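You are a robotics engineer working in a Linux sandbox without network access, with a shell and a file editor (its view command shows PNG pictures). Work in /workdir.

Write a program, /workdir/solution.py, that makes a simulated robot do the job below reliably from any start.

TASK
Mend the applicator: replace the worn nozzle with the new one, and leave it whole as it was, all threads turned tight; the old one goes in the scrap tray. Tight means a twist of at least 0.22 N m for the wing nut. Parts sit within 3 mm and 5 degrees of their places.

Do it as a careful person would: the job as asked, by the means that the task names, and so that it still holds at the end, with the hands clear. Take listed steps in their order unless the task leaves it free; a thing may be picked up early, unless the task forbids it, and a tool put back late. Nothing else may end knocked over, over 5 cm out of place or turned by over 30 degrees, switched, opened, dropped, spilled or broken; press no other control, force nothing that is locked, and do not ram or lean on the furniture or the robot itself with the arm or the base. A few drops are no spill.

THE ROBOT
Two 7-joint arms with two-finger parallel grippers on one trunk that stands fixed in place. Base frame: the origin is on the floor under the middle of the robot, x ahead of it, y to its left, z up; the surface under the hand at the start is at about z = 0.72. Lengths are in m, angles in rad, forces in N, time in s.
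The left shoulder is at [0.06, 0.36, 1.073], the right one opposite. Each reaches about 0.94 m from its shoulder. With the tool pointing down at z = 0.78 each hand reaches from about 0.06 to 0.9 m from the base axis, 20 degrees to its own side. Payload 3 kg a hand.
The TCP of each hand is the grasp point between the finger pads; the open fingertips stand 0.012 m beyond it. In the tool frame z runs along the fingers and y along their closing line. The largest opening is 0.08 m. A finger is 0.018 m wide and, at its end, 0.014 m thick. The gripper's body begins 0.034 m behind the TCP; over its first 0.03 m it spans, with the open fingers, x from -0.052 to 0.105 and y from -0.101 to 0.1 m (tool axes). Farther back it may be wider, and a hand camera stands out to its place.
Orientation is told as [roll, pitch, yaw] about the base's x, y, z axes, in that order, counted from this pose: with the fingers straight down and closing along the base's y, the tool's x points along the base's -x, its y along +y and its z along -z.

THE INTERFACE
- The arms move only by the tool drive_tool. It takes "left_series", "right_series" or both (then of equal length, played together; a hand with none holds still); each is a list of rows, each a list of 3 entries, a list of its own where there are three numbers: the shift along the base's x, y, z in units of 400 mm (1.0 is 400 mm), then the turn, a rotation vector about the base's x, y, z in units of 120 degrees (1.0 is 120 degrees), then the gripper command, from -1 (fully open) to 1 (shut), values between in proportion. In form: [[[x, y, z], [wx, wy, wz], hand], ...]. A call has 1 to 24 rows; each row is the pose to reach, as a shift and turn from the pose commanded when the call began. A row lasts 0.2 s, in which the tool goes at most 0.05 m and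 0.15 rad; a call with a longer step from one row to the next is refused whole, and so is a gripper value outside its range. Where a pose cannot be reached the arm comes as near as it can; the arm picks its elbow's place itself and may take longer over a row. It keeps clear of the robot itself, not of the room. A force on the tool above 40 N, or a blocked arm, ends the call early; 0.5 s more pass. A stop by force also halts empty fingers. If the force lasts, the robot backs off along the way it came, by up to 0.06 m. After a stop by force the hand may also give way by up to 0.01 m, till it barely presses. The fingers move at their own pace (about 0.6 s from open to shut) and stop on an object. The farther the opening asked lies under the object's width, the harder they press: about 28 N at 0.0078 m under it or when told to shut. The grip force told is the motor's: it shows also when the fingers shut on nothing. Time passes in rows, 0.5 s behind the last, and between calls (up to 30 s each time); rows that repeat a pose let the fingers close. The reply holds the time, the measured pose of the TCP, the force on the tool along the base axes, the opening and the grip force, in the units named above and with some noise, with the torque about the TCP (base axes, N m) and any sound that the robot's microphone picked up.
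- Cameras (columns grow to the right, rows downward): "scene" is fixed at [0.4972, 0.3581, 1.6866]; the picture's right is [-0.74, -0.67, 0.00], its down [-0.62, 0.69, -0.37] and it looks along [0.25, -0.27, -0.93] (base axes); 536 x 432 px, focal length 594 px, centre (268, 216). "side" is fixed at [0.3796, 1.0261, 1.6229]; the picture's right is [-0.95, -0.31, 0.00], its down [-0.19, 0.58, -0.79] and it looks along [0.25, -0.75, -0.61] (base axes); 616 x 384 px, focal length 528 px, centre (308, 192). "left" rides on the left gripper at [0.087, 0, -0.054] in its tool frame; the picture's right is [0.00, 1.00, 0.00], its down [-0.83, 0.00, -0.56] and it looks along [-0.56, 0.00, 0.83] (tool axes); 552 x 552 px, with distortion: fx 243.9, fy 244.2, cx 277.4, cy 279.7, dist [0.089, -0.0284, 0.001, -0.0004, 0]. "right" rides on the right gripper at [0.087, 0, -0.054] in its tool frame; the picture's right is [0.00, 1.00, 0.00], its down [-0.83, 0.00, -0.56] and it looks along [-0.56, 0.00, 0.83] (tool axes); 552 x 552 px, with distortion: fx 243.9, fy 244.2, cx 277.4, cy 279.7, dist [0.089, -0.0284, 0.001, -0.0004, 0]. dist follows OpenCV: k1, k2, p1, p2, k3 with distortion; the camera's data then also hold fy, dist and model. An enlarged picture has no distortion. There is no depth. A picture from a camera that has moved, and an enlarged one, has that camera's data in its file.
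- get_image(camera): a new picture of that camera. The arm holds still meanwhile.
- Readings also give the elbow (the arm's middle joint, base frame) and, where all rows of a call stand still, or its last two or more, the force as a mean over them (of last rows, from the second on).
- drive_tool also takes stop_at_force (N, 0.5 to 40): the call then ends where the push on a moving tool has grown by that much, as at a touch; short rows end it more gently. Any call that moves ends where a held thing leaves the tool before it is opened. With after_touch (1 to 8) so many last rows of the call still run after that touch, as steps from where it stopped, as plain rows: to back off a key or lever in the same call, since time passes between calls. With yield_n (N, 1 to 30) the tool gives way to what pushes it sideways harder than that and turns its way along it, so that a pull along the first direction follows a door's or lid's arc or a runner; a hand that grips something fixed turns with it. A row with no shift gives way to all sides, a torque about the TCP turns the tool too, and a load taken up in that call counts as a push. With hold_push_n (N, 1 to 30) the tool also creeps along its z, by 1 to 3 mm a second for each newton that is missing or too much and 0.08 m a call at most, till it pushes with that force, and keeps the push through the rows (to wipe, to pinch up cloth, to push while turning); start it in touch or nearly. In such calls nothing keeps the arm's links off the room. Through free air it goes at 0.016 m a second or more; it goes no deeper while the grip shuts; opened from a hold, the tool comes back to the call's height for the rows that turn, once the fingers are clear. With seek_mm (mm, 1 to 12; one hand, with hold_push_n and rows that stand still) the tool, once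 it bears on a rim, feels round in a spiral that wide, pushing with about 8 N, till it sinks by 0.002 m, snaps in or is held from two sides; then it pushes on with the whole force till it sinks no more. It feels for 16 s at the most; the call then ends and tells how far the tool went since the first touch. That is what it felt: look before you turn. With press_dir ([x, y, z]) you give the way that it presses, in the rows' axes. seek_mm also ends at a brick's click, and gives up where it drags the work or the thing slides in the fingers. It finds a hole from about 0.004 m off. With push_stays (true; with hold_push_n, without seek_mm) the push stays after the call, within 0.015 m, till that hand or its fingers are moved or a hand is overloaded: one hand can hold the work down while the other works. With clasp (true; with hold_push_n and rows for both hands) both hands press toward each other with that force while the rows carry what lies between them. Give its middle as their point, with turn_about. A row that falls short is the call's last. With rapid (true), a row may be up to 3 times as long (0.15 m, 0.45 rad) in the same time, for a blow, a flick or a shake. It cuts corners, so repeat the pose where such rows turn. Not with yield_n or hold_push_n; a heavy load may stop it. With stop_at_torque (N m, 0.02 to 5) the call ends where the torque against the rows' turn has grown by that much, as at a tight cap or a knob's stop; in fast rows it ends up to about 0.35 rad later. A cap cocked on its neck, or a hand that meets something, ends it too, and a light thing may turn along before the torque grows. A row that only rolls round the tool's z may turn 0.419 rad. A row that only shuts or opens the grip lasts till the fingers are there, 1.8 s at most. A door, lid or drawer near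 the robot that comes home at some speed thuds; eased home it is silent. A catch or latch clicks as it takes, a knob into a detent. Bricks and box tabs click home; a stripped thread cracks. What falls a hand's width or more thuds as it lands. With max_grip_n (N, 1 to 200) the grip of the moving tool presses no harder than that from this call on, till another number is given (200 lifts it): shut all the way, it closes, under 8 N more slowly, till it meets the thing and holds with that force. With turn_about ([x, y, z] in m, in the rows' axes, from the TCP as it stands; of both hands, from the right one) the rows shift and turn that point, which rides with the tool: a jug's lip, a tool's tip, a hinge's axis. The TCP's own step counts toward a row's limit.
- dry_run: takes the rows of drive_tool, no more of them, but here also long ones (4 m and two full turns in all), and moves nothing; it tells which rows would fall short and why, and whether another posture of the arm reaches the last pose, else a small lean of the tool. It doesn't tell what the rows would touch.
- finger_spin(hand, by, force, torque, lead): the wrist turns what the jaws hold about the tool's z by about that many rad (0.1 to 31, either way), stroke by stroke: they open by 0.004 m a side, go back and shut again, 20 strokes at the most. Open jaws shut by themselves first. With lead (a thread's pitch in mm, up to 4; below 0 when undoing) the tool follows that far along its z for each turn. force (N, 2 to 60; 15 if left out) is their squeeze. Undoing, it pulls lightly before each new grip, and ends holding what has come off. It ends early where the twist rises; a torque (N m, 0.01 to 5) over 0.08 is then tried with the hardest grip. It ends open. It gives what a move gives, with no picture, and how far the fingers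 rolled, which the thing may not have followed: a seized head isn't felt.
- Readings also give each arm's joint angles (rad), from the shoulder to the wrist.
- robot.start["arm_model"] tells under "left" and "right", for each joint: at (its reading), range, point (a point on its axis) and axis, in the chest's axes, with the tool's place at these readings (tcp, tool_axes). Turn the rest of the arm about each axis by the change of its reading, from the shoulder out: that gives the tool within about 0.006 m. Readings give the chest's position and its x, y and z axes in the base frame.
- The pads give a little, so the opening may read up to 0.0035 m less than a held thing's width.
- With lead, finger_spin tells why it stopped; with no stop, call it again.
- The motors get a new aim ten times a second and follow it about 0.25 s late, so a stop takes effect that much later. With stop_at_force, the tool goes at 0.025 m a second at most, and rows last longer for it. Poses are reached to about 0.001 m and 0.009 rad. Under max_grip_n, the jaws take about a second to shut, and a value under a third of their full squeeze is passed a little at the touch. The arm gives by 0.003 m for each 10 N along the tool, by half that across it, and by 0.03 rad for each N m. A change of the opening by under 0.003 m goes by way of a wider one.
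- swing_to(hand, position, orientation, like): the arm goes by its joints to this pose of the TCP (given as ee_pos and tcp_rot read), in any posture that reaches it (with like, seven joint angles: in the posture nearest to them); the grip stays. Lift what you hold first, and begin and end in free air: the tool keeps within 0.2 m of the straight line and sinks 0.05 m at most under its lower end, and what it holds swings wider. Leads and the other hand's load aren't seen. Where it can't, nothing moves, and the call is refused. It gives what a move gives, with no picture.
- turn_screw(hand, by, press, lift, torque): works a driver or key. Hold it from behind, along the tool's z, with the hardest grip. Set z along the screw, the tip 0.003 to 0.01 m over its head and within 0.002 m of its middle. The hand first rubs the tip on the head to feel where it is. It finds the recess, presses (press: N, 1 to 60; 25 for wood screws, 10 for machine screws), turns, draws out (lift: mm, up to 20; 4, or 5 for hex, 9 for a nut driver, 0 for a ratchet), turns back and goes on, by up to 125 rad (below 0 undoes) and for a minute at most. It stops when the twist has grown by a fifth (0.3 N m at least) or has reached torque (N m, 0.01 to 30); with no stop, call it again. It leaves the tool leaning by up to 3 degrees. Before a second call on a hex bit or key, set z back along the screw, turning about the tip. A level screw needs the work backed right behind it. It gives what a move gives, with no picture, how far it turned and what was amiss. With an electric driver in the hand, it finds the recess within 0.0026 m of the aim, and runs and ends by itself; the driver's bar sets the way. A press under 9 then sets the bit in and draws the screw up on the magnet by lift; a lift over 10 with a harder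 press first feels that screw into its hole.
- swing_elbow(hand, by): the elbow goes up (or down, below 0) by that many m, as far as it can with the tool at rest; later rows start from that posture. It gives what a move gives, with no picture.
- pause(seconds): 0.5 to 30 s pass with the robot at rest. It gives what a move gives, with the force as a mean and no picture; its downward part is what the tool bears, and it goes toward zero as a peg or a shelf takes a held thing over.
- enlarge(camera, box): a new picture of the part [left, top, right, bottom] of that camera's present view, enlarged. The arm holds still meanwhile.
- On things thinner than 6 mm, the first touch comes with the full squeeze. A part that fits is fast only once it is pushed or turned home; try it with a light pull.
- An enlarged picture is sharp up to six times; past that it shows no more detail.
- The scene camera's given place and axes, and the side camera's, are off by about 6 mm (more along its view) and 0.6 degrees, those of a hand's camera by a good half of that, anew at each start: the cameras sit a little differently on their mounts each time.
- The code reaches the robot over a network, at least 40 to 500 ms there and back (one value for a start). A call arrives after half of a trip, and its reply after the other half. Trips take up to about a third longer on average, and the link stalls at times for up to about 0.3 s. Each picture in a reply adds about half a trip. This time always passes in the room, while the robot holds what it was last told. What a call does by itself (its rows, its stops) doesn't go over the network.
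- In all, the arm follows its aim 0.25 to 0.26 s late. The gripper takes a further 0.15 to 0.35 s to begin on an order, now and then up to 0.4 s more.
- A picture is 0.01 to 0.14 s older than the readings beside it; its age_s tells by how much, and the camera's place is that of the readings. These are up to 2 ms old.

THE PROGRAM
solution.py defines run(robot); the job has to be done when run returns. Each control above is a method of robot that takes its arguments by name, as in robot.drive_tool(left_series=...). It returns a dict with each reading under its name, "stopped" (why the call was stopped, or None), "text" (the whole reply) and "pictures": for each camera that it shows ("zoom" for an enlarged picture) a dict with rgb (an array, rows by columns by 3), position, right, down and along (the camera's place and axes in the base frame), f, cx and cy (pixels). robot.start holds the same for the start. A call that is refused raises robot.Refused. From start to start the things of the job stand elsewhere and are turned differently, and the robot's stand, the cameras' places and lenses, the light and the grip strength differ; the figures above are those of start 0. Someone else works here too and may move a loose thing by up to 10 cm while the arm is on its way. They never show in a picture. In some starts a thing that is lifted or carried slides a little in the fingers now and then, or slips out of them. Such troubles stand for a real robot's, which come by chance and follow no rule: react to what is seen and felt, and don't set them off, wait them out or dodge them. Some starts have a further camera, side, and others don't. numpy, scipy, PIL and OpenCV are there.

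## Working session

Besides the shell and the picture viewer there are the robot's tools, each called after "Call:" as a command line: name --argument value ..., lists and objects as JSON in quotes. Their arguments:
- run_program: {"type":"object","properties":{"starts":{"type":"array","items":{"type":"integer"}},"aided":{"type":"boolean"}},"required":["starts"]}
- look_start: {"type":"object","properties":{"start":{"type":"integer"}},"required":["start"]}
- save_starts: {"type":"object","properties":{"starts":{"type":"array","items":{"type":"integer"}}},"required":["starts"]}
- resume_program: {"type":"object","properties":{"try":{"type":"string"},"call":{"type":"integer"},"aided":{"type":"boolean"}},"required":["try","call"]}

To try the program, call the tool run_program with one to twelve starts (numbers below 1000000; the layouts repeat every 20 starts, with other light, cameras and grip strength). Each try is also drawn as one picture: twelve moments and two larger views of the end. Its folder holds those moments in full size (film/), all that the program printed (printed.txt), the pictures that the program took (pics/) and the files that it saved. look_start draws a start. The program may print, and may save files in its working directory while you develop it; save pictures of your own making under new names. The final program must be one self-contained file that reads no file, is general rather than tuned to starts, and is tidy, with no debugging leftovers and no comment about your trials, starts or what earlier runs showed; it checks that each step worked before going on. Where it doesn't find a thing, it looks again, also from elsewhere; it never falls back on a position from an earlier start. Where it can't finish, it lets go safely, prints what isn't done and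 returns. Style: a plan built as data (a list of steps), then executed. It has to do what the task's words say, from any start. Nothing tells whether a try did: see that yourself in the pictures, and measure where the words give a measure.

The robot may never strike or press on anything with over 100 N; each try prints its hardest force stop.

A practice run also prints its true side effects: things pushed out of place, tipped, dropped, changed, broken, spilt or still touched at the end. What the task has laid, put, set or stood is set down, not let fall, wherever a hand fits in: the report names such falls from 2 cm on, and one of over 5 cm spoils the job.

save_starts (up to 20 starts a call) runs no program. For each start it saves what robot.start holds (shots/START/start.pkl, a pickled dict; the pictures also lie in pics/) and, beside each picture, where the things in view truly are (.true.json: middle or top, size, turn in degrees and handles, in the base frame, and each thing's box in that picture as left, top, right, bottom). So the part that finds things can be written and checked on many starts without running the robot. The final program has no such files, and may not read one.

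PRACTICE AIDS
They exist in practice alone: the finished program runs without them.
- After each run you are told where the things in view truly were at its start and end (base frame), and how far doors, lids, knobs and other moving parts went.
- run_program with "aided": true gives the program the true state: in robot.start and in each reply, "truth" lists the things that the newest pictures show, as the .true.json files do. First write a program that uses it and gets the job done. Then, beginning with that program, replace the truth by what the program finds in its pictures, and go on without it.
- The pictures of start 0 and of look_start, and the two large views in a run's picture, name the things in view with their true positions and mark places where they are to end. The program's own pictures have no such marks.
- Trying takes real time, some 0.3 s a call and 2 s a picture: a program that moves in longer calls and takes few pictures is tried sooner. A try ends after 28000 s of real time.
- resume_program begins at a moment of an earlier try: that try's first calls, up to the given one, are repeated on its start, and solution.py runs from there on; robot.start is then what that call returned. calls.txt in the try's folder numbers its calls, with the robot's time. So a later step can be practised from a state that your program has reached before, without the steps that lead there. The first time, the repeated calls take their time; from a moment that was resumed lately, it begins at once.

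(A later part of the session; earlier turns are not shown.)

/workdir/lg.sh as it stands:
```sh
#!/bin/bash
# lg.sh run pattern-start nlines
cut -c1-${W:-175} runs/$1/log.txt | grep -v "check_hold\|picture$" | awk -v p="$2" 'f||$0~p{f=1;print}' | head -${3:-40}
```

```bash
cd /workdir && cat src/z_dev.py tv.py t4.py t7.py t9.py; ls runs; ls runs/022*
```

```text
# ======== development logging ========
import pickle as _pk, time as _time
_plain_run = run
NAMES={'left nut':'wing nut','right nut':'wing nut'}
SKIP=()
RESUME=None
EXPERIMENT=None
STOP_AFTER=None
LOST=None
FIRST=None
CALL=None
DROPS=None      # function(spy, rows) -> row index at which to let go, or None
KEEP=('correction','applicator','seats','undone','thread','on_stud','mount','grip','bumps','reserved','wood','width','firm')
class Spy:
    def __init__(s, r):
        s.r=r; s.start=r.start; s.Refused=r.Refused; s.n=0; s.truth=r.start.get('truth'); s.t=0; s.log=open('log.txt','w'); s.np=0; s.last={}; s.step=''
    def say(s,*a): print(f'[{s.n} {s.t:.0f}s]',*a,file=s.log,flush=True)
    def get_image(s,**k):
        s.n+=1; r=s.r.get_image(**k); s.truth=r.get('truth',s.truth); s.np+=1
        p=dict(r['pictures'][k['camera']]); 
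        cv2.imwrite(f'v{s.n:03d}.jpg',p['rgb'][:,:,::-1],[1,95]); del p['rgb']
        j=s.job
        _pk.dump(dict(pic=p,truth=s.truth,mount=j.mount,corr=j.correction,opening=j.arm.at.opening,app=j.applicator,parts={n:q.frame for n,q in j.parts.items()},lost=[n for n,q in j.parts.items() if q.lost],held=j.held and j.held.name,grip=j.grip),open(f'v{s.n:03d}.pkl','wb'))
        s.say('picture'); return r
    def drive_tool(s,**k):
        at=DROPS(s,k) if DROPS and s.job.held and 'left_series' in k else None
        if at is not None:
            rows=k['left_series']; s.say('INJECT DROP',s.job.held.name,at,len(rows))
            for r in rows[at:at+3]: r[2]=float(max(1-(s.job.width+0.022)/0.04,-1))
            k['left_series']=(rows+[[rows[-1][0],rows[-1][1],1.0]]*4)[:24]
        s.n+=1; r=s.r.drive_tool(**k); s.truth=r.get('truth',s.truth); s.t=r['time_s']
        s.watch()
        extra=[x[:150] for x in r['text'].split('\n') if not x.startswith(('left_','right_','chest','time_s','stops so'))]
        if abs(r['left_tcp_rot'][1])>0.3: extra.insert(0,np.round(r['left_joint angles'],2).tolist())
        s.say('  drive',len(k.get('left_series',[])),{a:b for a,b in k.items() if 'series' not in a} or '',r['left_ee_pos'],r['left_tcp_rot'],'F',r['left_wrist_force'],'T',r['left_wrist_torque'][2],'w',r['left_grip_width'],extra or '')
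        return r
    def watch(s):
        j=s.job; held=j.held and NAMES.get(j.held.name,j.held.name)
        for t in s.truth or []:
            n=t['name']; c=np.array(t.get('centre',t.get('top')))
            if n=='wing nut': continue
            if n in s.last and n!=held and np.linalg.norm(c-s.last[n])>0.004: s.say('MOVED',n,s.last[n],'->',c,t.get('yaw'),t.get('tilt'))
            s.last[n]=c
    def err(s,part):
        if part is None or part.frame is None: return ''
        c=carry(part.frame,part.kind.middle); out=f'{part.name} at {np.round(c,4)} yaw {np.degrees(heading(part.frame)):.1f} lean {np.degrees(lean(part.frame)):.1f}'
        T=[t for t in s.truth or [] if t['name']==NAMES.get(part.name,part.name)]
        if T:
            t=min(T,key=lambda t:np.linalg.norm(t['centre']-c))
            out+=f" | err {np.round((c-t['centre'])*1000,1)} true yaw {t['yaw']} tilt {t['tilt']}"
        return out
def _wrap(cls,name,spy):
    f=getattr(cls,name)
    def g(self,*a,**k):
        part=next((x for x in a if isinstance(x,Part)),None) or self.held; t0=_time.process_time()
        try: r=f(self,*a,**k)
        except Trouble as t: spy.say(name,'TROUBLE',t); raise
        if name=='sightings': spy.say(name,part.name,f'{_time.process_time()-t0:.1f}s',[(round(float(s),2),np.round(part.kind.centre(fr),3).tolist(),round(np.degrees(lean(fr)))) for s,fr in r[:5]]); return r
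        if name=='best_move':
            if r[1] is None: spy.say(name,'none'); return r
            h0=part.frame@r[1].frame; h1=r[2]@r[1].frame; d=lambda h: np.round(np.degrees(self.arm.aim_for(h,0)[3:6])).tolist()
            spy.say(name,part.name,f'{_time.process_time()-t0:.1f}s cost {r[0]:.1f} w {r[1].width:.3f}',np.round(h0[:3,3],3),d(h0),'->',np.round(h1[:3,3],3),d(h1),'tilt',round(np.degrees(lean(r[2])))); return r
        spy.say(name,r if isinstance(r,(bool,np.bool_)) else '',spy.err(part),f'agree {spy.ag:.2f}' if name in('confirm',) else '', 'inhand '+str(np.round(inv(self.grip)[:3,3]*1000,1)) if name in('check_grip','take') and self.held else '', np.round(self.seats[part.name][:2,3],4) if name=='turn_nut' else '')
        return r
    setattr(cls,name,g)
def run(robot):
    global agreement
    spy=Spy(robot); spy.ag=spy.sc=0; globals()['SPY']=spy
    if RESUME:
        import re as _re
        base=_pk.load(open('/workdir/shots/%d/start.pkl'%(int(_re.search(r'start(\d+)',RESUME).group(1))%20),'rb'))
        spy.start={**base,**robot.start,'pictures':base['pictures']}
        spy.n=int(_re.search(r'state(\d+)',RESUME).group(1))
    for n in ('confirm','examine','search','sightings','best_move','take','check_grip','release','see_wings','turn_nut','check_hold'): _wrap(Job,n,spy)
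    ag=agreement
    def agreement(*a): spy.ag=ag(*a); return spy.ag
    init=Job.__init__
    def init2(self,r):
        init(self,r); spy.job=self
        if RESUME:
            words,st,parts,bench,held,aim=_pk.load(open('/workdir/runs/'+RESUME+'.pkl','rb'))
            src=st.pop('src',RESUME.split('/')[0]); spy.src=src
            for n in st.pop('lost',[]): self.parts[n].lost=True
            self.thread.update(st.pop('thread'))
            self.__dict__.update(st)
            if self.wood is None: self.wood=bench_colour({'rgb':cv2.imread(f'/workdir/runs/{src}/v003.jpg')[:,:,::-1]})
            for n,fr in parts.items(): self.parts[n].frame=fr
            self.bench=Bench.__new__(Bench); self.bench.__dict__.update(bench); self.held=held and self.parts[held]; self.arm.aim=Aim(*aim)
            self.arm.read(r.start)
            if self.held and not self.width: self.width,self.firm=self.arm.at.opening,True
            words=words.replace('put the left nut aside','unscrew the left nut and put it aside').replace('put the right nut aside','unscrew the right nut and put it aside')
            ws=[s.words for s in PLAN]
            if EXPERIMENT is None: del PLAN[:ws.index(FIRST) if FIRST else ws.index(words)+1]
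            if LOST:
                self.arm.aim=self.arm.at; self.held=None; p=self.parts[LOST]; p.lost=True; p.frame=pose(self.arm.at[:3],heading(p.frame)); spy.n=CALL
                self.on_stud.discard(LOST); self.recover()
    Job.__init__=init2
    global carry_out
    co=carry_out
    def carry_out(job,step):
        spy.say('=====',step.words); spy.step=step.words; r=co(job,step)
        st={k:v for k,v in job.__dict__.items() if k in KEEP}; st['lost']=[n for n,p in job.parts.items() if p.lost]
        if RESUME: st['src']=spy.src
        _pk.dump((step.words,st,{n:p.frame for n,p in job.parts.items()},job.bench and job.bench.__dict__,job.held and job.held.name,tuple(job.arm.aim)),open(f'state{spy.n:03d}.pkl','wb'))
        return r
    import builtins
    globals()['print']=lambda *a,**k: None if str(a[0]).startswith('done:') else builtins.print(*a,**k)
    if EXPERIMENT:
        job=Job(spy); EXPERIMENT(job); return
    for i,s in enumerate(PLAN):
        if SKIP and s.words.startswith(SKIP): PLAN[i]=Step(s.words,(lambda job,*a: job.leave_nut()) if s.words.startswith('run the') else (lambda job,*a: None))
    if STOP_AFTER: del PLAN[[s.words for s in PLAN].index(STOP_AFTER)+1:]
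    _plain_run(spy)
import pickle,glob,sys,time,re
exec(''.join(open(f).read() for f in sorted(glob.glob('src/[a-y]_*.py'))))
def told_mount(s):
    d=pickle.load(open(f'shots/{s}/start.pkl','rb')); r=d['left_tcp_rot']
    return inv(pose(d['left_ee_pos'],r[2],r[1],r[0]))@camera_frame(d['pictures']['left'])
def load(f,corr=np.eye(4)):
    p,l,t=pickle.load(open(f,'rb')); s=int(re.search(r'start(\d+)',f).group(1))
    return View(p,told_mount(s),corr,l['left_grip_width']),t
def overlay(v,cols=('blue','orange','red','black','grey')):
    im=np.clip(v.sharp*[1.25,1.05,0.8],0,255)*0.55
    C={'blue':(0,120,255),'orange':(255,255,0),'red':(255,0,255),'black':(0,255,0),'grey':(0,255,255)}
    for c in cols: m=v.mask(c); im[m]=im[m]*0.6+0.6*np.array(C[c])
    im[v.blind]=im[v.blind]*1.2+[40,0,0]
    return np.clip(im,0,255).astype(np.uint8)[:,:,::-1]
def mosaic(ims,cols,out):
    ims=list(ims)
    while len(ims)%cols: ims.append(np.zeros_like(ims[0]))
    cv2.imwrite(out,np.vstack([np.hstack(ims[i:i+cols]) for i in range(0,len(ims),cols)]))
def mapim(h,level=0.72,k=2):
    g=np.clip((h-level)/0.15,0,1); im=cv2.applyColorMap((g*255).astype(np.uint8),cv2.COLORMAP_TURBO); im[g==0]=(90,120,150)
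    return cv2.resize(im,None,fx=k,fy=k,interpolation=cv2.INTER_NEAREST)
def vload(f):
    d=pickle.load(open(f+'.pkl','rb')); p=dict(d['pic']); p['rgb']=cv2.imread(f+'.jpg')[:,:,::-1].copy()
    v=View(p,d['mount'],d['corr'],d['opening'],wood_of(f.rsplit('/',1)[0]))
    if d['app'] is not None: set_steel(v,d['app'],d['parts']['clamp plate'])
    return v,d
_W={}
def wood_of(run):
    if run not in _W:
        src=run
        if not glob.glob(run+'/v003.jpg'): src='runs/'+pickle.load(open(sorted(glob.glob(run+'/state*.pkl'))[0],'rb'))[1]['src']
        _W[run]=bench_colour({'rgb':cv2.imread(src+'/v003.jpg')[:,:,::-1]})
    return _W[run]
def set_steel(v,app,plate):
    v.steel=v.draw(BODY+STUDS,app,grow=2)&~(v.draw(PLATE,plate)&(plate[2,3]>app[2,3]-0.01))
def rawim(f): return cv2.imread(f+'.jpg')
def outline(v,im,shape,frame,col):
    cv2.drawContours(im,borders(v.draw(shape,frame)),-1,col,1); return im
def crop(im,box_,k=3):
    l,t,r,b=box_; return cv2.resize(np.ascontiguousarray(im[t:b,l:r]),None,fx=k,fy=k,interpolation=cv2.INTER_NEAREST)
class FakeRobot:
    Refused=Exception
    def __init__(s,start): s.start=pickle.load(open(f'shots/{start%20}/start.pkl','rb'))
def jload(f):
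    words,st,parts,bench,held,aim=pickle.load(open(f,'rb'))
    j=Job(FakeRobot(int(re.search(r'start(\d+)',f).group(1)))); j.__dict__.update(st)
    for n,fr in parts.items(): j.parts[n].frame=fr
    j.bench=Bench.__new__(Bench); j.bench.__dict__.update(bench); j.held=held and j.parts[held]; j.arm.aim=j.arm.at=Aim(*aim)
    return j
exec(open('tv.py').read())
K={'clamp plate':CLAMP_PLATE,'new nozzle':NEW_NOZZLE,'worn nozzle':WORN_NOZZLE,'left nut':WING_NUT,'right nut':WING_NUT,'scrap tray':SCRAP_TRAY}
def show(items,out='m.png',cols=6,half=70,k=2):
    ims=[]
    for f,n,*at in items:
        v,d=vload('runs/'+f); kd=K[n]; fr=d['parts'][n] if not at else at[0]
        c=v.project(carry(fr,[kd.middle]))[0]; c=np.clip(c,half,552-half).astype(int)
        a=rawim('runs/'+f)
        b=np.ascontiguousarray(overlay(v,(kd.colour,))); outline(v,b,kd.shape,fr,(255,255,255))
        bx=(c[0]-half,c[1]-half,c[0]+half,c[1]+half)
        a=crop(a,bx,k); cv2.putText(a,f[4:],(2,14),0,0.5,(0,255,255),1)
        ims+=[a,crop(b,bx,k)]
    mosaic(ims,cols,out)
# offline survey + confirm scores
exec(open('tv.py').read())
import os
def tr(d,n): return [t for t in d['truth'] if t['name']==n]
for run in sys.argv[1:]:
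    R='runs/'+run; fs=sorted(f[:-4] for f in glob.glob(R+'/v*.jpg'))
    VD=[vload(f) for f in fs if pickle.load(open(f+'.pkl','rb'))['app'] is None]
    views=[v for v,d in VD]
    t0=time.time()
    centres=list(clumps(CLAMP_PLATE, views[:3], (), np.abs(SPACE[..., 2] - BENCH_ABOUT - PLATE_SEAT - 0.006) < 0.015))
    res=locate(CLAMP_PLATE, views[:3], (), BENCH_ABOUT + PLATE_SEAT, centres, False)
    out=f'{run} n={len(views)} plate {[round(s,2) for s,f in res]} {np.round(res[0][1][:2,3],3)} {np.degrees(heading(res[0][1])):.0f} {time.time()-t0:.1f}s'
    st=sorted(glob.glob(R+'/state*.pkl'))[1]; j=jload(st); old={n:p.frame for n,p in j.parts.items()}; oldg=j.bench.ground
    app,corr=calibrate(views,j.applicator)
    out+=f' app {np.round((app[:2,3]-tr(VD[-1][1],"clamp plate")[0]["centre"][:2])*1000,1)}'
    j.applicator,j.correction=app,corr
    for v in views: v.correct(corr); j.mark_steel(v)
    for n in STUD_SIDE: j.see_wings(j.parts[n],views[5:9]); out+=f' {np.degrees(heading(j.parts[n].frame)):.0f}'
    out+=f' true {[t["yaw"] for t in tr(VD[-1][1],"wing nut")]}'
    out+=f' conf {agreement(CLAMP_PLATE,app,views[5:9],j.in_the_way(j.parts["clamp plate"])):.2f}'
    for n in ('new nozzle','scrap tray'): j.parts[n].frame=None
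    for n in ('new nozzle','scrap tray'):
        p=j.parts[n]; t0=time.time(); f=j.sightings(p,views,j.likely_places(p,views),False)
        p.frame=f[0][1]; out+=f' | {n} {[round(s,2) for s,_ in f]} d {np.round((p.frame[:2,3]-old[n][:2,3])*1000,1)} {time.time()-t0:.1f}s'
    b=Bench(views,j.level,j.solids()); cv2.imwrite(f'view/map_{run}.png',np.hstack([mapim(oldg,k=1),mapim(b.painted(b.ground,j.obstacles()),k=1)]))
    print(out,flush=True)
exec(open('tv.py').read())
from collections import defaultdict
K={'clamp plate':CLAMP_PLATE,'new nozzle':NEW_NOZZLE,'worn nozzle':WORN_NOZZLE,'left nut':WING_NUT,'right nut':WING_NUT,'scrap tray':SCRAP_TRAY}
def job_of(run,d):
    j=Job(FakeRobot(int(re.search(r'start(\d+)',run).group(1)))); j.applicator=d['app']
    for n,fr in d['parts'].items(): j.parts[n].frame=fr
    j.held=d['held'] and j.parts[d['held']]
    return j
def truth_of(d,n,c):
    T=[t for t in d['truth'] if t['name']==('wing nut' if 'nut' in n else n)]
    return min(T,key=lambda t:np.linalg.norm(t['centre']-c)) if T else None
if __name__=='__main__':
  res=defaultdict(list)
  for run in sys.argv[1:]:
    for l in open(f'runs/{run}/log.txt'):
        m=re.match(r'\[(\d+) \d+s\] confirm (\w+) (.*?) at ',l)
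        if not m: continue
        f=f'runs/{run}/v{int(m.group(1)):03d}'
        if not glob.glob(f+'.pkl'): continue
        v,d=vload(f); n=m.group(3)
        if d['app'] is None: continue
        j=job_of(run,d); p=j.parts[n]; fr=fit(p.kind,p.frame,[v]); a=agreement(p.kind,fr,[v],j.in_the_way(p))
        c=p.kind.centre(fr); t=truth_of(d,n,c); e=np.linalg.norm((c-t['centre'])[:2])*1000 if t else 0
        e0=np.linalg.norm((p.kind.centre(p.frame)-t['centre'])[:2])*1000 if t else 0
        there=e0<8 and (t is None or t['tilt']<5)
        res[n.split()[-1] if 'nut' in n else n,there].append((round(float(a),2),round(float(e),1),f[5:]))
  for k,r in res.items():
    r.sort(); print(k,len(r),'agree',np.percentile([x[0] for x in r],[0,10,50,100]),'err',np.percentile([x[1] for x in r],[50,90,100])); print('   ',r[:4] if k[1] else r[-4:], sorted(r,key=lambda x:-x[1])[:2] if k[1] else '')
002_start0
003_start0
004_start0
005_start0
006_start0
007_start0
008_start1
008_start10
008_start13
008_start15
008_start16
008_start8
009_start0
010_start0
011_start0
012_start0
012_start13
013_start0
013_start13
014_start13
014_start8
015_start1
015_start10
015_start11
015_start15
015_start16
015_start8
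016_start8
017_start12
017_start14
017_start17
017_start18
017_start19
017_start2
017_start3
017_start4
017_start5
017_start6
017_start7
017_start9
018_start1
019_start1
020_start12
021_start12
022_start17
022_start18
022_start7
022_start9
runs/022_start17:
calls.txt
film
film.png
log.txt
pics
printed.txt
solution.py
state001.pkl
state026.pkl
state087.pkl
< truncated lines 291-671 >
v307.jpg
v307.pkl
v309.jpg
v309.pkl
v311.jpg
v311.pkl
v314.jpg
v314.pkl
v316.jpg
v316.pkl
v318.jpg
v318.pkl
v320.jpg
v320.pkl
v323.jpg
v323.pkl
v325.jpg
v325.pkl
v327.jpg
v327.pkl
v329.jpg
v329.pkl
v332.jpg
v332.pkl
v334.jpg
v334.pkl
v336.jpg
v336.pkl
v338.jpg
v338.pkl
v341.jpg
v341.pkl
v343.jpg
v343.pkl
v345.jpg
v345.pkl
v347.jpg
v347.pkl
v349.jpg
v349.pkl
v351.jpg
v351.pkl
v353.jpg
v353.pkl
v355.jpg
v355.pkl
v358.jpg
v358.pkl
v360.jpg
v360.pkl
v362.jpg
v362.pkl
v364.jpg
v364.pkl
v367.jpg
v367.pkl
v369.jpg
v369.pkl
v371.jpg
v371.pkl
v373.jpg
v373.pkl
v376.jpg
v376.pkl
v378.jpg
v378.pkl
v380.jpg
v380.pkl
v382.jpg
v382.pkl
v385.jpg
v385.pkl
v387.jpg
v387.pkl
v389.jpg
v389.pkl
v391.jpg
v391.pkl
v393.jpg
v393.pkl
v395.jpg
v395.pkl
v397.jpg
v397.pkl
v399.jpg
v399.pkl
v402.jpg
v402.pkl
v404.jpg
v404.pkl
v406.jpg
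v406.pkl
v408.jpg
v408.pkl
v411.jpg
v411.pkl
v413.jpg
v413.pkl
v415.jpg
v415.pkl
v417.jpg
v417.pkl
v420.jpg
v420.pkl
v422.jpg
v422.pkl
v424.jpg
v424.pkl
v426.jpg
v426.pkl
v429.jpg
v429.pkl
v431.jpg
v431.pkl
v433.jpg
v433.pkl
v435.jpg
v435.pkl
v437.jpg
v437.pkl
v439.jpg
v439.pkl
v441.jpg
v441.pkl
v443.jpg
v443.pkl
v445.jpg
v445.pkl
v447.jpg
v447.pkl
v449.jpg
v449.pkl
v451.jpg
v451.pkl
v454.jpg
v454.pkl
v456.jpg
v456.pkl
v458.jpg
v458.pkl
v460.jpg
v460.pkl
v465.jpg
v465.pkl
v467.jpg
v467.pkl
v469.jpg
v469.pkl
v471.jpg
v471.pkl
v473.jpg
v473.pkl
v475.jpg
v475.pkl
v477.jpg
v477.pkl
v479.jpg
v479.pkl
v481.jpg
v481.pkl
v483.jpg
v483.pkl
v485.jpg
v485.pkl
v487.jpg
v487.pkl
v490.jpg
v490.pkl
v492.jpg
v492.pkl
v494.jpg
v494.pkl
v496.jpg
v496.pkl
v499.jpg
v499.pkl
v501.jpg
v501.pkl
v503.jpg
v503.pkl
v505.jpg
v505.pkl
v508.jpg
v508.pkl
v510.jpg
v510.pkl
v512.jpg
v512.pkl
v514.jpg
v514.pkl
v517.jpg
v517.pkl
v519.jpg
v519.pkl
v521.jpg
v521.pkl
v523.jpg
v523.pkl
v525.jpg
v525.pkl
v527.jpg
v527.pkl
v529.jpg
v529.pkl
v531.jpg
v531.pkl
v534.jpg
v534.pkl
v536.jpg
v536.pkl
v538.jpg
v538.pkl
v540.jpg
v540.pkl
v543.jpg
v543.pkl
v545.jpg
v545.pkl
v547.jpg
v547.pkl
v549.jpg
v549.pkl
v551.jpg
v551.pkl
v553.jpg
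v553.pkl
v555.jpg
v555.pkl
v557.jpg
v557.pkl
v560.jpg
v560.pkl
v562.jpg
v562.pkl
v564.jpg
v564.pkl
v566.jpg
v566.pkl
v569.jpg
v569.pkl
v571.jpg
v571.pkl
v573.jpg
v573.pkl
v575.jpg
v575.pkl
v578.jpg
v578.pkl
v580.jpg
v580.pkl
v582.jpg
v582.pkl
v584.jpg
v584.pkl
v586.jpg
v586.pkl
v588.jpg
v588.pkl
v590.jpg
v590.pkl
v592.jpg
v592.pkl
v595.jpg
v595.pkl
v597.jpg
v597.pkl
v599.jpg
v599.pkl
v601.jpg
v601.pkl
v604.jpg
v604.pkl
v606.jpg
v606.pkl
v608.jpg
v608.pkl
v610.jpg
v610.pkl
v613.jpg
v613.pkl
v615.jpg
v615.pkl
v617.jpg
v617.pkl
v619.jpg
v619.pkl
v621.jpg
v621.pkl
v623.jpg
v623.pkl
v625.jpg
v625.pkl
v627.jpg
v627.pkl
v630.jpg
v630.pkl
v632.jpg
v632.pkl
v634.jpg
v634.pkl
v636.jpg
v636.pkl
v641.jpg
v641.pkl
v643.jpg
v643.pkl
v645.jpg
v645.pkl
v647.jpg
v647.pkl
v649.jpg
v649.pkl
v651.jpg
v651.pkl
v653.jpg
v653.pkl
v655.jpg
v655.pkl
v658.jpg
v658.pkl
v660.jpg
v660.pkl
v662.jpg
v662.pkl
v664.jpg
v664.pkl
v667.jpg
v667.pkl
v669.jpg
v669.pkl
v671.jpg
v671.pkl
v673.jpg
v673.pkl
v676.jpg
v676.pkl
v678.jpg
v678.pkl
v680.jpg
v680.pkl
v682.jpg
v682.pkl
v685.jpg
v685.pkl
v687.jpg
v687.pkl
v689.jpg
v689.pkl
v691.jpg
v691.pkl
v694.jpg
v694.pkl
v696.jpg
v696.pkl
v698.jpg
v698.pkl
v700.jpg
v700.pkl
v703.jpg
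v703.pkl
v705.jpg
v705.pkl
v707.jpg
v707.pkl
v709.jpg
v709.pkl
v712.jpg
v712.pkl
v714.jpg
v714.pkl
v716.jpg
v716.pkl
v718.jpg
v718.pkl
v720.jpg
v720.pkl
v722.jpg
v722.pkl
v724.jpg
v724.pkl
v726.jpg
v726.pkl
v729.jpg
v729.pkl
v731.jpg
v731.pkl
v733.jpg
v733.pkl
v735.jpg
v735.pkl
v738.jpg
v738.pkl
v740.jpg
v740.pkl
v742.jpg
v742.pkl
v744.jpg
v744.pkl
v747.jpg
v747.pkl
v749.jpg
v749.pkl
v751.jpg
v751.pkl
v753.jpg
v753.pkl
v755.jpg
v755.pkl
v757.jpg
v757.pkl
v759.jpg
v759.pkl
v761.jpg
v761.pkl
v764.jpg
v764.pkl
v766.jpg
v766.pkl
v768.jpg
v768.pkl
v770.jpg
v770.pkl
v773.jpg
v773.pkl
v775.jpg
v775.pkl
v777.jpg
v777.pkl
v779.jpg
v779.pkl
v781.jpg
v781.pkl
v783.jpg
v783.pkl
v785.jpg
v785.pkl
v787.jpg
v787.pkl
v790.jpg
v790.pkl
v792.jpg
v792.pkl
v794.jpg
v794.pkl
v796.jpg
v796.pkl
v799.jpg
v799.pkl
v801.jpg
v801.pkl
v803.jpg
v803.pkl
v805.jpg
v805.pkl
v808.jpg
v808.pkl
v810.jpg
v810.pkl
v812.jpg
v812.pkl
v814.jpg
v814.pkl
v817.jpg
v817.pkl
v819.jpg
v819.pkl
v821.jpg
v821.pkl
v823.jpg
v823.pkl
v825.jpg
v825.pkl
v827.jpg
v827.pkl
v829.jpg
v829.pkl
v831.jpg
v831.pkl
v834.jpg
v834.pkl
v836.jpg
v836.pkl
v838.jpg
v838.pkl
v840.jpg
v840.pkl
v843.jpg
v843.pkl
v845.jpg
v845.pkl
v847.jpg
v847.pkl
v849.jpg
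v849.pkl
v854.jpg
v854.pkl
v856.jpg
v856.pkl
v858.jpg
v858.pkl
v860.jpg
v860.pkl
v862.jpg
v862.pkl
v864.jpg
v864.pkl
v866.jpg
v866.pkl
v868.jpg
v868.pkl
v871.jpg
v871.pkl
v873.jpg
v873.pkl
v875.jpg
v875.pkl
v877.jpg
v877.pkl
v880.jpg
v880.pkl
v882.jpg
v882.pkl
v884.jpg
v884.pkl
v886.jpg
v886.pkl
v889.jpg
v889.pkl
v891.jpg
v891.pkl
v893.jpg
v893.pkl
v895.jpg
v895.pkl
v898.jpg
v898.pkl
v900.jpg
v900.pkl
v902.jpg
v902.pkl
v904.jpg
v904.pkl
v906.jpg
v906.pkl
v908.jpg
v908.pkl
v910.jpg
v910.pkl
v912.jpg
v912.pkl
v915.jpg
v915.pkl
v917.jpg
v917.pkl
v919.jpg
v919.pkl
v921.jpg
v921.pkl
v924.jpg
v924.pkl
v926.jpg
v926.pkl
v928.jpg
v928.pkl
v930.jpg
v930.pkl
v933.jpg
v933.pkl
v935.jpg
v935.pkl
v937.jpg
v937.pkl
v939.jpg
v939.pkl
v941.jpg
v941.pkl
v943.jpg
v943.pkl
v945.jpg
v945.pkl
v947.jpg
v947.pkl
v950.jpg
v950.pkl
v952.jpg
v952.pkl
v954.jpg
v954.pkl
v956.jpg
v956.pkl
v958.jpg
v958.pkl
v960.jpg
v960.pkl
v962.jpg
v962.pkl
v964.jpg
v964.pkl
v967.jpg
v967.pkl
v969.jpg
v969.pkl
v971.jpg
v971.pkl
v973.jpg
v973.pkl
v976.jpg
v976.pkl
v978.jpg
v978.pkl
v980.jpg
v980.pkl
v982.jpg
v982.pkl
v984.jpg
v984.pkl
v986.jpg
v986.pkl
v988.jpg
v988.pkl
v990.jpg
v990.pkl
v993.jpg
v993.pkl
v995.jpg
v995.pkl
v997.jpg
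v997.pkl
v999.jpg
v999.pkl

runs/022_start18:
calls.txt
film
film.png
log.txt
pics
printed.txt
solution.py
state001.pkl
state026.pkl
state385.pkl
state387.pkl
state388.pkl
v003.jpg
v003.pkl
v005.jpg
v005.pkl
v007.jpg
v007.pkl
v009.jpg
v009.pkl
v011.jpg
v011.pkl
v013.jpg
v013.pkl
v015.jpg
v015.pkl
v017.jpg
v017.pkl
v019.jpg
v019.pkl
v024.jpg
v024.pkl
v026.jpg
v026.pkl
v029.jpg
v029.pkl
v077.jpg
v077.pkl
v079.jpg
v079.pkl
v081.jpg
v081.pkl
v083.jpg
v083.pkl
v085.jpg
v085.pkl
v087.jpg
v087.pkl
v089.jpg
v089.pkl
v091.jpg
v091.pkl
v093.jpg
v093.pkl
v095.jpg
v095.pkl
v097.jpg
v097.pkl
v099.jpg
v099.pkl
v101.jpg
v101.pkl
v103.jpg
v103.pkl
v105.jpg
v105.pkl
v107.jpg
v107.pkl
v110.jpg
v110.pkl
v112.jpg
v112.pkl
v114.jpg
v114.pkl
v116.jpg
v116.pkl
v119.jpg
v119.pkl
v121.jpg
v121.pkl
v123.jpg
v123.pkl
v125.jpg
v125.pkl
v128.jpg
v128.pkl
v130.jpg
v130.pkl
v132.jpg
v132.pkl
v134.jpg
v134.pkl
v137.jpg
v137.pkl
v139.jpg
v139.pkl
v141.jpg
v141.pkl
v143.jpg
v143.pkl
v146.jpg
v146.pkl
v148.jpg
v148.pkl
v150.jpg
v150.pkl
v152.jpg
v152.pkl
v154.jpg
v154.pkl
v156.jpg
v156.pkl
v158.jpg
v158.pkl
v160.jpg
v160.pkl
v163.jpg
v163.pkl
v165.jpg
v165.pkl
v167.jpg
v167.pkl
v169.jpg
v169.pkl
v172.jpg
v172.pkl
v174.jpg
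v174.pkl
v176.jpg
v176.pkl
v178.jpg
v178.pkl
v180.jpg
v180.pkl
v182.jpg
v182.pkl
v184.jpg
v184.pkl
v186.jpg
v186.pkl
v188.jpg
v188.pkl
v190.jpg
v190.pkl
v192.jpg
v192.pkl
v194.jpg
v194.pkl
v197.jpg
v197.pkl
v199.jpg
v199.pkl
v201.jpg
v201.pkl
v203.jpg
v203.pkl
v205.jpg
v205.pkl
v207.jpg
v207.pkl
v209.jpg
v209.pkl
v211.jpg
v211.pkl
v213.jpg
v213.pkl
v215.jpg
v215.pkl
v217.jpg
v217.pkl
v219.jpg
v219.pkl
v221.jpg
v221.pkl
v223.jpg
v223.pkl
v225.jpg
v225.pkl
v227.jpg
v227.pkl
v229.jpg
v229.pkl
v231.jpg
v231.pkl
v233.jpg
v233.pkl
v235.jpg
v235.pkl
v238.jpg
v238.pkl
v240.jpg
v240.pkl
v242.jpg
v242.pkl
v244.jpg
v244.pkl
v247.jpg
v247.pkl
v249.jpg
v249.pkl
v251.jpg
v251.pkl
v253.jpg
v253.pkl
v258.jpg
v258.pkl
v260.jpg
v260.pkl
v262.jpg
v262.pkl
v264.jpg
v264.pkl
v266.jpg
v266.pkl
v268.jpg
v268.pkl
v270.jpg
v270.pkl
v272.jpg
v272.pkl
v274.jpg
v274.pkl
v276.jpg
v276.pkl
v278.jpg
v278.pkl
v280.jpg
v280.pkl
v282.jpg
v282.pkl
v284.jpg
v284.pkl
v286.jpg
v286.pkl
v288.jpg
v288.pkl
v290.jpg
v290.pkl
v292.jpg
v292.pkl
v294.jpg
v294.pkl
v296.jpg
v296.pkl
v299.jpg
v299.pkl
v301.jpg
v301.pkl
v303.jpg
v303.pkl
v305.jpg
v305.pkl
v308.jpg
v308.pkl
v310.jpg
v310.pkl
v312.jpg
v312.pkl
v314.jpg
v314.pkl
v317.jpg
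v317.pkl
v319.jpg
v319.pkl
v321.jpg
v321.pkl
v323.jpg
v323.pkl
v326.jpg
v326.pkl
v328.jpg
v328.pkl
v330.jpg
v330.pkl
v332.jpg
v332.pkl
v334.jpg
v334.pkl
v336.jpg
v336.pkl
v338.jpg
v338.pkl
v340.jpg
v340.pkl
v342.jpg
v342.pkl
v344.jpg
v344.pkl
v346.jpg
v346.pkl
v348.jpg
v348.pkl
v354.jpg
v354.pkl
v357.jpg
v357.pkl
v359.jpg
v359.pkl
v361.jpg
v361.pkl
v363.jpg
v363.pkl
v365.jpg
v365.pkl
v367.jpg
v367.pkl
v369.jpg
v369.pkl
v371.jpg
v371.pkl
v383.jpg
v383.pkl

runs/022_start7:
calls.txt
film
film.png
log.txt
pics
printed.txt
solution.py
state001.pkl
state026.pkl
state241.pkl
state243.pkl
state244.pkl
v003.jpg
v003.pkl
v005.jpg
v005.pkl
v007.jpg
v007.pkl
v009.jpg
v009.pkl
v011.jpg
v011.pkl
v013.jpg
v013.pkl
v015.jpg
v015.pkl
v017.jpg
v017.pkl
v019.jpg
v019.pkl
v024.jpg
v024.pkl
v026.jpg
v026.pkl
v029.jpg
v029.pkl
v074.jpg
v074.pkl
v076.jpg
v076.pkl
v078.jpg
v078.pkl
v080.jpg
v080.pkl
v082.jpg
v082.pkl
v084.jpg
v084.pkl
v086.jpg
v086.pkl
v088.jpg
v088.pkl
v091.jpg
v091.pkl
v093.jpg
v093.pkl
v095.jpg
v095.pkl
v097.jpg
v097.pkl
v100.jpg
v100.pkl
v102.jpg
v102.pkl
v104.jpg
v104.pkl
v106.jpg
v106.pkl
v109.jpg
v109.pkl
v111.jpg
v111.pkl
v113.jpg
v113.pkl
v115.jpg
v115.pkl
v118.jpg
v118.pkl
v120.jpg
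v120.pkl
v122.jpg
v122.pkl
v124.jpg
v124.pkl
v127.jpg
v127.pkl
v129.jpg
v129.pkl
v131.jpg
v131.pkl
v133.jpg
v133.pkl
v135.jpg
v135.pkl
v137.jpg
v137.pkl
v139.jpg
v139.pkl
v141.jpg
v141.pkl
v143.jpg
v143.pkl
v145.jpg
v145.pkl
v147.jpg
v147.pkl
v149.jpg
v149.pkl
v151.jpg
v151.pkl
v153.jpg
v153.pkl
v155.jpg
v155.pkl
v157.jpg
v157.pkl
v160.jpg
v160.pkl
v162.jpg
v162.pkl
v164.jpg
v164.pkl
v166.jpg
v166.pkl
v168.jpg
v168.pkl
v170.jpg
v170.pkl
v172.jpg
v172.pkl
v174.jpg
v174.pkl
v176.jpg
v176.pkl
v178.jpg
v178.pkl
v180.jpg
v180.pkl
v182.jpg
v182.pkl
v184.jpg
v184.pkl
v186.jpg
v186.pkl
v188.jpg
v188.pkl
v190.jpg
v190.pkl
v193.jpg
v193.pkl
v195.jpg
v195.pkl
v197.jpg
v197.pkl
v199.jpg
v199.pkl
v204.jpg
v204.pkl
v206.jpg
v206.pkl
v208.jpg
v208.pkl
v210.jpg
v210.pkl
v216.jpg
v216.pkl
v220.jpg
v220.pkl
v222.jpg
v222.pkl
v224.jpg
v224.pkl
v226.jpg
v226.pkl
v232.jpg
v232.pkl

runs/022_start9:
calls.txt
film
film.png
log.txt
pics
printed.txt
solution.py
state001.pkl
state026.pkl
state080.pkl
state1114.pkl
state1116.pkl
state1117.pkl
state133.pkl
state197.pkl
state212.pkl
state318.pkl
v003.jpg
v003.pkl
v005.jpg
v005.pkl
v007.jpg
v007.pkl
v009.jpg
v009.pkl
v011.jpg
v011.pkl
v013.jpg
v013.pkl
v015.jpg
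v015.pkl
v017.jpg
v017.pkl
v019.jpg
v019.pkl
v024.jpg
v024.pkl
v026.jpg
v026.pkl
v029.jpg
v029.pkl
v075.jpg
v075.pkl
v080.jpg
v080.pkl
v082.jpg
v082.pkl
v1000.jpg
v1000.pkl
v1002.jpg
v1002.pkl
v1007.jpg
v1007.pkl
v1020.jpg
v1020.pkl
v1022.jpg
v1022.pkl
v1024.jpg
v1024.pkl
v1026.jpg
v1026.pkl
v1029.jpg
v1029.pkl
v1042.jpg
v1042.pkl
v1044.jpg
v1044.pkl
v1046.jpg
v1046.pkl
v1048.jpg
v1048.pkl
v1051.jpg
v1051.pkl
v1064.jpg
v1064.pkl
v1066.jpg
v1066.pkl
v1068.jpg
v1068.pkl
v1070.jpg
v1070.pkl
v1073.jpg
v1073.pkl
v1086.jpg
v1086.pkl
v1088.jpg
v1088.pkl
v1090.jpg
v1090.pkl
v1092.jpg
v1092.pkl
v1095.jpg
v1095.pkl
v1108.jpg
v1108.pkl
v1110.jpg
v1110.pkl
v1112.jpg
v1112.pkl
v1114.jpg
v1114.pkl
v128.jpg
v128.pkl
v133.jpg
v133.pkl
v135.jpg
v135.pkl
v139.jpg
v139.pkl
v146.jpg
v146.pkl
v148.jpg
v148.pkl
v150.jpg
v150.pkl
v152.jpg
v152.pkl
v154.jpg
v154.pkl
v156.jpg
v156.pkl
v158.jpg
v158.pkl
v160.jpg
v160.pkl
v162.jpg
v162.pkl
v175.jpg
v175.pkl
v177.jpg
v177.pkl
v179.jpg
v179.pkl
v181.jpg
v181.pkl
v184.jpg
v184.pkl
v188.jpg
v188.pkl
v192.jpg
v192.pkl
v197.jpg
v197.pkl
v205.jpg
v205.pkl
v212.jpg
v212.pkl
v214.jpg
v214.pkl
v217.jpg
v217.pkl
v219.jpg
v219.pkl
v221.jpg
v221.pkl
v223.jpg
v223.pkl
v225.jpg
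v225.pkl
v227.jpg
v227.pkl
v229.jpg
v229.pkl
v231.jpg
v231.pkl
v234.jpg
v234.pkl
v245.jpg
v245.pkl
v247.jpg
v247.pkl
v249.jpg
v249.pkl
v251.jpg
v251.pkl
v253.jpg
v253.pkl
v255.jpg
v255.pkl
v257.jpg
v257.pkl
v259.jpg
v259.pkl
v262.jpg
v262.pkl
v276.jpg
v276.pkl
v278.jpg
v278.pkl
v280.jpg
v280.pkl
v282.jpg
v282.pkl
v284.jpg
v284.pkl
v296.jpg
v296.pkl
v298.jpg
v298.pkl
v300.jpg
v300.pkl
v302.jpg
v302.pkl
v305.jpg
v305.pkl
v309.jpg
v309.pkl
v313.jpg
v313.pkl
v318.jpg
v318.pkl
v320.jpg
v320.pkl
v324.jpg
v324.pkl
v330.jpg
v330.pkl
v332.jpg
v332.pkl
v334.jpg
v334.pkl
v336.jpg
v336.pkl
v338.jpg
v338.pkl
v340.jpg
v340.pkl
v342.jpg
v342.pkl
v344.jpg
v344.pkl
v346.jpg
v346.pkl
v359.jpg
v359.pkl
v361.jpg
v361.pkl
v363.jpg
v363.pkl
v365.jpg
v365.pkl
v368.jpg
v368.pkl
v381.jpg
v381.pkl
v383.jpg
v383.pkl
v385.jpg
v385.pkl
v387.jpg
v387.pkl
v390.jpg
v390.pkl
v402.jpg
v402.pkl
v404.jpg
v404.pkl
v406.jpg
v406.pkl
v408.jpg
v408.pkl
v411.jpg
v411.pkl
v423.jpg
v423.pkl
v425.jpg
v425.pkl
v427.jpg
v427.pkl
v429.jpg
v429.pkl
v432.jpg
v432.pkl
v444.jpg
v444.pkl
v446.jpg
v446.pkl
v448.jpg
v448.pkl
v450.jpg
v450.pkl
v455.jpg
v455.pkl
v468.jpg
v468.pkl
v470.jpg
v470.pkl
v472.jpg
v472.pkl
v474.jpg
v474.pkl
v477.jpg
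v477.pkl
v489.jpg
v489.pkl
v491.jpg
v491.pkl
v493.jpg
v493.pkl
v495.jpg
v495.pkl
v498.jpg
v498.pkl
v511.jpg
v511.pkl
v513.jpg
v513.pkl
v515.jpg
v515.pkl
v517.jpg
v517.pkl
v520.jpg
v520.pkl
v532.jpg
v532.pkl
v534.jpg
v534.pkl
v536.jpg
v536.pkl
v538.jpg
v538.pkl
v541.jpg
v541.pkl
v554.jpg
v554.pkl
v556.jpg
v556.pkl
v558.jpg
v558.pkl
v560.jpg
v560.pkl
v565.jpg
v565.pkl
v578.jpg
v578.pkl
v580.jpg
v580.pkl
v582.jpg
v582.pkl
v584.jpg
v584.pkl
v587.jpg
v587.pkl
v600.jpg
v600.pkl
v602.jpg
v602.pkl
v604.jpg
v604.pkl
v606.jpg
v606.pkl
v609.jpg
v609.pkl
v622.jpg
v622.pkl
v624.jpg
v624.pkl
v626.jpg
v626.pkl
v628.jpg
v628.pkl
v631.jpg
v631.pkl
v643.jpg
v643.pkl
v645.jpg
v645.pkl
v647.jpg
v647.pkl
v649.jpg
v649.pkl
v652.jpg
v652.pkl
v664.jpg
v664.pkl
v666.jpg
v666.pkl
v668.jpg
v668.pkl
v670.jpg
v670.pkl
v675.jpg
v675.pkl
v687.jpg
v687.pkl
v689.jpg
v689.pkl
v691.jpg
v691.pkl
v693.jpg
v693.pkl
v696.jpg
v696.pkl
v709.jpg
v709.pkl
v711.jpg
v711.pkl
v713.jpg
v713.pkl
v715.jpg
v715.pkl
v718.jpg
v718.pkl
v731.jpg
v731.pkl
v733.jpg
v733.pkl
v735.jpg
v735.pkl
v737.jpg
v737.pkl
v740.jpg
v740.pkl
v752.jpg
v752.pkl
v754.jpg
v754.pkl
v756.jpg
v756.pkl
v758.jpg
v758.pkl
v761.jpg
v761.pkl
v774.jpg
v774.pkl
v776.jpg
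v776.pkl
v778.jpg
v778.pkl
v780.jpg
v780.pkl
v785.jpg
v785.pkl
v798.jpg
v798.pkl
v800.jpg
v800.pkl
v802.jpg
v802.pkl
v804.jpg
v804.pkl
v807.jpg
v807.pkl
v820.jpg
v820.pkl
v822.jpg
v822.pkl
v824.jpg
v824.pkl
v826.jpg
v826.pkl
v829.jpg
v829.pkl
v842.jpg
v842.pkl
v844.jpg
v844.pkl
v846.jpg
v846.pkl
v848.jpg
v848.pkl
v851.jpg
v851.pkl
v864.jpg
v864.pkl
v866.jpg
v866.pkl
v868.jpg
v868.pkl
v870.jpg
v870.pkl
v873.jpg
v873.pkl
v885.jpg
v885.pkl
v887.jpg
v887.pkl
v889.jpg
v889.pkl
v891.jpg
v891.pkl
v896.jpg
v896.pkl
v909.jpg
v909.pkl
v911.jpg
v911.pkl
v913.jpg
v913.pkl
v915.jpg
v915.pkl
v918.jpg
v918.pkl
v931.jpg
v931.pkl
v933.jpg
v933.pkl
v935.jpg
v935.pkl
v937.jpg
v937.pkl
v940.jpg
v940.pkl
v953.jpg
v953.pkl
v955.jpg
v955.pkl
v957.jpg
v957.pkl
v959.jpg
v959.pkl
v962.jpg
v962.pkl
v975.jpg
v975.pkl
v977.jpg
v977.pkl
v979.jpg
v979.pkl
v981.jpg
v981.pkl
v984.jpg
v984.pkl
v996.jpg
v996.pkl
v998.jpg
v998.pkl
```

```bash
cd /workdir && sed -i 's/grep -v "check_hold\\|picture\$"/grep -v "check_hold\\|picture$"/' lg.sh && grep -v "drive\|check_hold\|picture$" runs/022_start9/log.txt | cut -c1-230 | awk '/fit the clamp plate/{f=1} f' | head -42
```

```text
[318 831s] ===== fit the clamp plate
[318 831s] best_move clamp plate 0.0s cost 0.4 w 0.052 [0.599 0.07  0.734] [-90.0, 0.0, 0.0] -> [0.735 0.2   0.802] [-90.0, 0.0, 0.0] tilt 0
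[320 835s] confirm True clamp plate at [0.5994 0.0698 0.7264] yaw -89.9 lean 0.0 | err [-0.6 -0.2  0.4] true yaw -90.0 tilt 180 agree 0.96  
[325 843s] take  clamp plate at [0.6001 0.0665 0.7568] yaw -89.6 lean 0.3 | err [ 0.1 -3.5  0.8] true yaw -90.0 tilt 180  inhand [  3.8  -0.  -13.1] 
[325 843s] best_move clamp plate 0.0s cost 1.8 w 0.052 [0.6   0.07  0.764] [-90.0, -0.0, -0.0] -> [0.735 0.203 0.801] [-90.0, 0.0, 0.0] tilt 0
[325 843s] INJECT DROP clamp plate 7 18
[328 852s] ===== put the clamp plate aside
[336 869s] sightings clamp plate 10.9s [(0.95, [0.643, 0.112, 0.726], 0), (0.92, [0.644, 0.112, 0.727], 0), (0.91, [0.644, 0.112, 0.728], 1), (0.47, [0.492, 0.519, 0.778], 24), (0.42, [0.486, 0.53, 0.758], 0)]
[344 895s] sightings clamp plate 3.3s [(0.95, [0.644, 0.112, 0.726], 0), (0.93, [0.644, 0.112, 0.727], 0), (0.92, [0.644, 0.112, 0.727], 0), (0.36, [0.609, 0.111, 0.693], 33), (0.26, [0.609, 0.115, 0.646], 0)]
[344 895s] examine True clamp plate at [0.6435 0.1116 0.7264] yaw -90.3 lean 0.0 | err [-0.5 -1.4  0.4] true yaw -90.0 tilt 180   
[344 895s] search  clamp plate at [0.6435 0.1116 0.7264] yaw -90.3 lean 0.0 | err [-0.5 -1.4  0.4] true yaw -90.0 tilt 180   
[344 895s] best_move clamp plate 0.1s cost 22.2 w 0.052 [0.644 0.112 0.734] [-90.0, 0.0, 0.0] -> [0.6   0.08  0.734] [-90.0, 0.0, 0.0] tilt 0
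[344 895s] best_move clamp plate 0.3s cost 1.5 w 0.052 [0.643 0.082 0.736] [-90.0, 12.0, 0.0] -> [0.61  0.07  0.736] [-90.0, 12.0, 0.0] tilt 0
[346 904s] confirm True clamp plate at [0.6437 0.112  0.7264] yaw -90.1 lean 0.0 | err [-0.3 -1.   0.4] true yaw -90.0 tilt 180 agree 0.98  
[350 912s] best_move clamp plate 0.1s cost 0.4 w 0.052 [0.645 0.082 0.767] [-90.0, 12.0, -0.0] -> [0.61  0.07  0.736] [-90.0, 12.0, 0.0] tilt 0
[352 915s] check_grip  clamp plate at [0.6098 0.1008 0.7614] yaw -90.0 lean 0.1 | err [-0.2 -2.2  0.4] true yaw -90.0 tilt 180  inhand [-26.    0.  -21.8] 
[356 921s] release  clamp plate at [0.6104 0.1    0.7267] yaw -90.0 lean 0.1 | err [-0.6 -2.   0.7] true yaw -90.0 tilt 180   
[365 940s] sightings clamp plate 3.1s [(0.96, [0.61, 0.101, 0.726], 0), (0.94, [0.61, 0.101, 0.727], 0), (0.92, [0.61, 0.101, 0.727], 0), (0.33, [0.576, 0.099, 0.693], 30), (0.24, [0.572, 0.098, 0.648], 0)]
[365 940s] examine True clamp plate at [0.6104 0.1008 0.7264] yaw -90.2 lean 0.0 | err [-0.6 -1.2  0.4] true yaw -90.0 tilt 180   
[365 940s] best_move clamp plate 0.1s cost 14.6 w 0.052 [0.61  0.101 0.734] [-90.0, -0.0, 0.0] -> [0.6   0.08  0.734] [-90.0, 0.0, 0.0] tilt 0
[365 940s] best_move clamp plate 0.4s cost 1.1 w 0.052 [0.61  0.071 0.734] [-90.0, 0.0, 0.0] -> [0.61  0.07  0.734] [-90.0, 0.0, -0.0] tilt 0
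[368 950s] confirm True clamp plate at [0.6105 0.1019 0.7264] yaw -90.1 lean 0.0 | err [-0.5 -0.1  0.4] true yaw -90.0 tilt 180 agree 0.98  
[372 959s] best_move clamp plate 0.1s cost 0.4 w 0.052 [0.61  0.072 0.764] [-90.0, -0.0, 0.0] -> [0.61  0.07  0.734] [-90.0, 0.0, -0.0] tilt 0
[374 961s] check_grip  clamp plate at [0.61   0.0996 0.7609] yaw -90.1 lean 0.2 | err [-0.   0.6 -0.1] true yaw -90.0 tilt 180  inhand [-30.    0.  -13.8] 
[378 968s] release  clamp plate at [0.6104 0.1004 0.7267] yaw -90.1 lean 0.1   
[387 986s] sightings clamp plate 3.0s [(0.96, [0.61, 0.099, 0.726], 0), (0.94, [0.61, 0.099, 0.727], 0), (0.92, [0.61, 0.099, 0.727], 0), (0.31, [0.57, 0.1, 0.7], 25), (0.24, [0.57, 0.098, 0.657], 0)]
[387 986s] examine True clamp plate at [0.6103 0.0988 0.7264] yaw -90.2 lean 0.0   
[387 986s] best_move clamp plate 0.1s cost 14.6 w 0.052 [0.61  0.099 0.734] [-90.0, -0.0, 0.0] -> [0.6   0.08  0.734] [-90.0, 0.0, 0.0] tilt 0
[387 986s] best_move clamp plate 0.4s cost 1.1 w 0.052 [0.61  0.069 0.734] [-90.0, 0.0, 0.0] -> [0.61  0.07  0.734] [-90.0, 0.0, -0.0] tilt 0
[390 996s] confirm True clamp plate at [0.6102 0.0999 0.7264] yaw -90.1 lean 0.0 agree 0.98  
[394 1004s] best_move clamp plate 0.1s cost 0.1 w 0.052 [0.61  0.07  0.765] [-90.0, -0.0, 0.0] -> [0.61  0.07  0.735] [-90.0, 0.0, -0.0] tilt 0
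[396 1007s] check_grip  clamp plate at [0.6108 0.1004 0.7613] yaw -90.2 lean 0.3 | err [-0.2  0.4  0.3] true yaw -90.0 tilt 180  inhand [-30.    0.  -14.6] 
[399 1012s] release  clamp plate at [0.6103 0.0998 0.7266] yaw -89.7 lean 0.1 | err [ 0.3 -0.2  0.6] true yaw -90.0 tilt 180   
[408 1030s] sightings clamp plate 3.5s [(0.96, [0.61, 0.099, 0.726], 0), (0.94, [0.61, 0.099, 0.727], 0), (0.92, [0.61, 0.099, 0.727], 0), (0.33, [0.576, 0.098, 0.693], 30), (0.24, [0.57, 0.102, 0.646], 0)]
[408 1030s] examine True clamp plate at [0.6101 0.099  0.7264] yaw -89.8 lean 0.0 | err [ 0.1 -1.   0.4] true yaw -90.0 tilt 180   
[408 1030s] best_move clamp plate 0.1s cost 14.6 w 0.052 [0.61  0.099 0.734] [-90.0, 0.0, 0.0] -> [0.6   0.08  0.734] [-90.0, 0.0, 0.0] tilt 0
[408 1030s] best_move clamp plate 0.6s cost 1.1 w 0.052 [0.61  0.069 0.734] [-90.0, 0.0, 0.0] -> [0.61  0.07  0.734] [-90.0, 0.0, 0.0] tilt 0
[411 1043s] confirm True clamp plate at [0.6099 0.0999 0.7264] yaw -89.6 lean 0.0 | err [-0.1 -0.1  0.4] true yaw -90.0 tilt 180 agree 0.98  
[415 1051s] best_move clamp plate 0.1s cost 0.1 w 0.052 [0.61  0.07  0.765] [-90.0, -0.0, 0.0] -> [0.61  0.07  0.735] [-90.0, -0.0, 0.0] tilt 0
[417 1053s] check_grip  clamp plate at [0.6096 0.1    0.7614] yaw -89.8 lean 0.2 | err [-0.4 -0.   0.4] true yaw -90.0 tilt 180  inhand [-30.   -0.  -14.8] 
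[420 1059s] release  clamp plate at [0.6107 0.1006 0.7265] yaw -89.8 lean 0.2 | err [-0.3  0.6  0.5] true yaw -90.0 tilt 180   
[429 1077s] sightings clamp plate 3.4s [(0.96, [0.61, 0.099, 0.726], 0), (0.93, [0.61, 0.099, 0.727], 0), (0.92, [0.61, 0.099, 0.727], 0), (0.33, [0.576, 0.096, 0.693], 30), (0.24, [0.57, 0.098, 0.646], 0)]
```

```bash
cd /workdir && head -12 runs/022_start17/printed.txt | cut -c1-200; grep -n "passed its\|40 N\|force" runs/022_start17/log.txt | grep -v stop_at_force | cut -c1-420 | head -5
```

```text
unscrew the left nut and put it aside: a move was stopped (stopped in row 2 (left hand): the force on the tool passed its limit at 40 N (the readings are from after the stop); the commanded pose is no
unscrew the right nut and put it aside: the right nut slipped out of the fingers
unscrew the right nut and put it aside: the right nut is nowhere to be seen
unscrew the right nut and put it aside: the right nut is nowhere to be seen
unscrew the right nut and put it aside: the right nut is nowhere to be seen
unscrew the right nut and put it aside: the right nut is nowhere to be seen
unscrew the right nut and put it aside: the right nut is nowhere to be seen
unscrew the right nut and put it aside: the right nut is nowhere to be seen
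NOT DONE: unscrew the right nut and put it aside; put the clamp plate aside; put the worn nozzle in the scrap tray; fit the new nozzle; fit the clamp plate; start the left nut on its stud; run the lef
46:[33 77s]   drive 8  [0.7351, 0.2564, 0.8189] [-0.003, 0.002, -1.455] F [-0.9, 0.0, 0.2] T 0.04 w 0.0175 ["left joints allow a turn about the tool's z of: [2.793, -3.84]", 'stopped in row 2 (left hand): the force on the tool passed its limit at 40 N (the readings are from after the stop); the commanded pose is now the mea']
47:[33 77s] turn_nut TROUBLE a move was stopped (stopped in row 2 (left hand): the force on the tool passed its limit at 40 N (the readings are from after the stop); the commanded pose is now the measured one)
```

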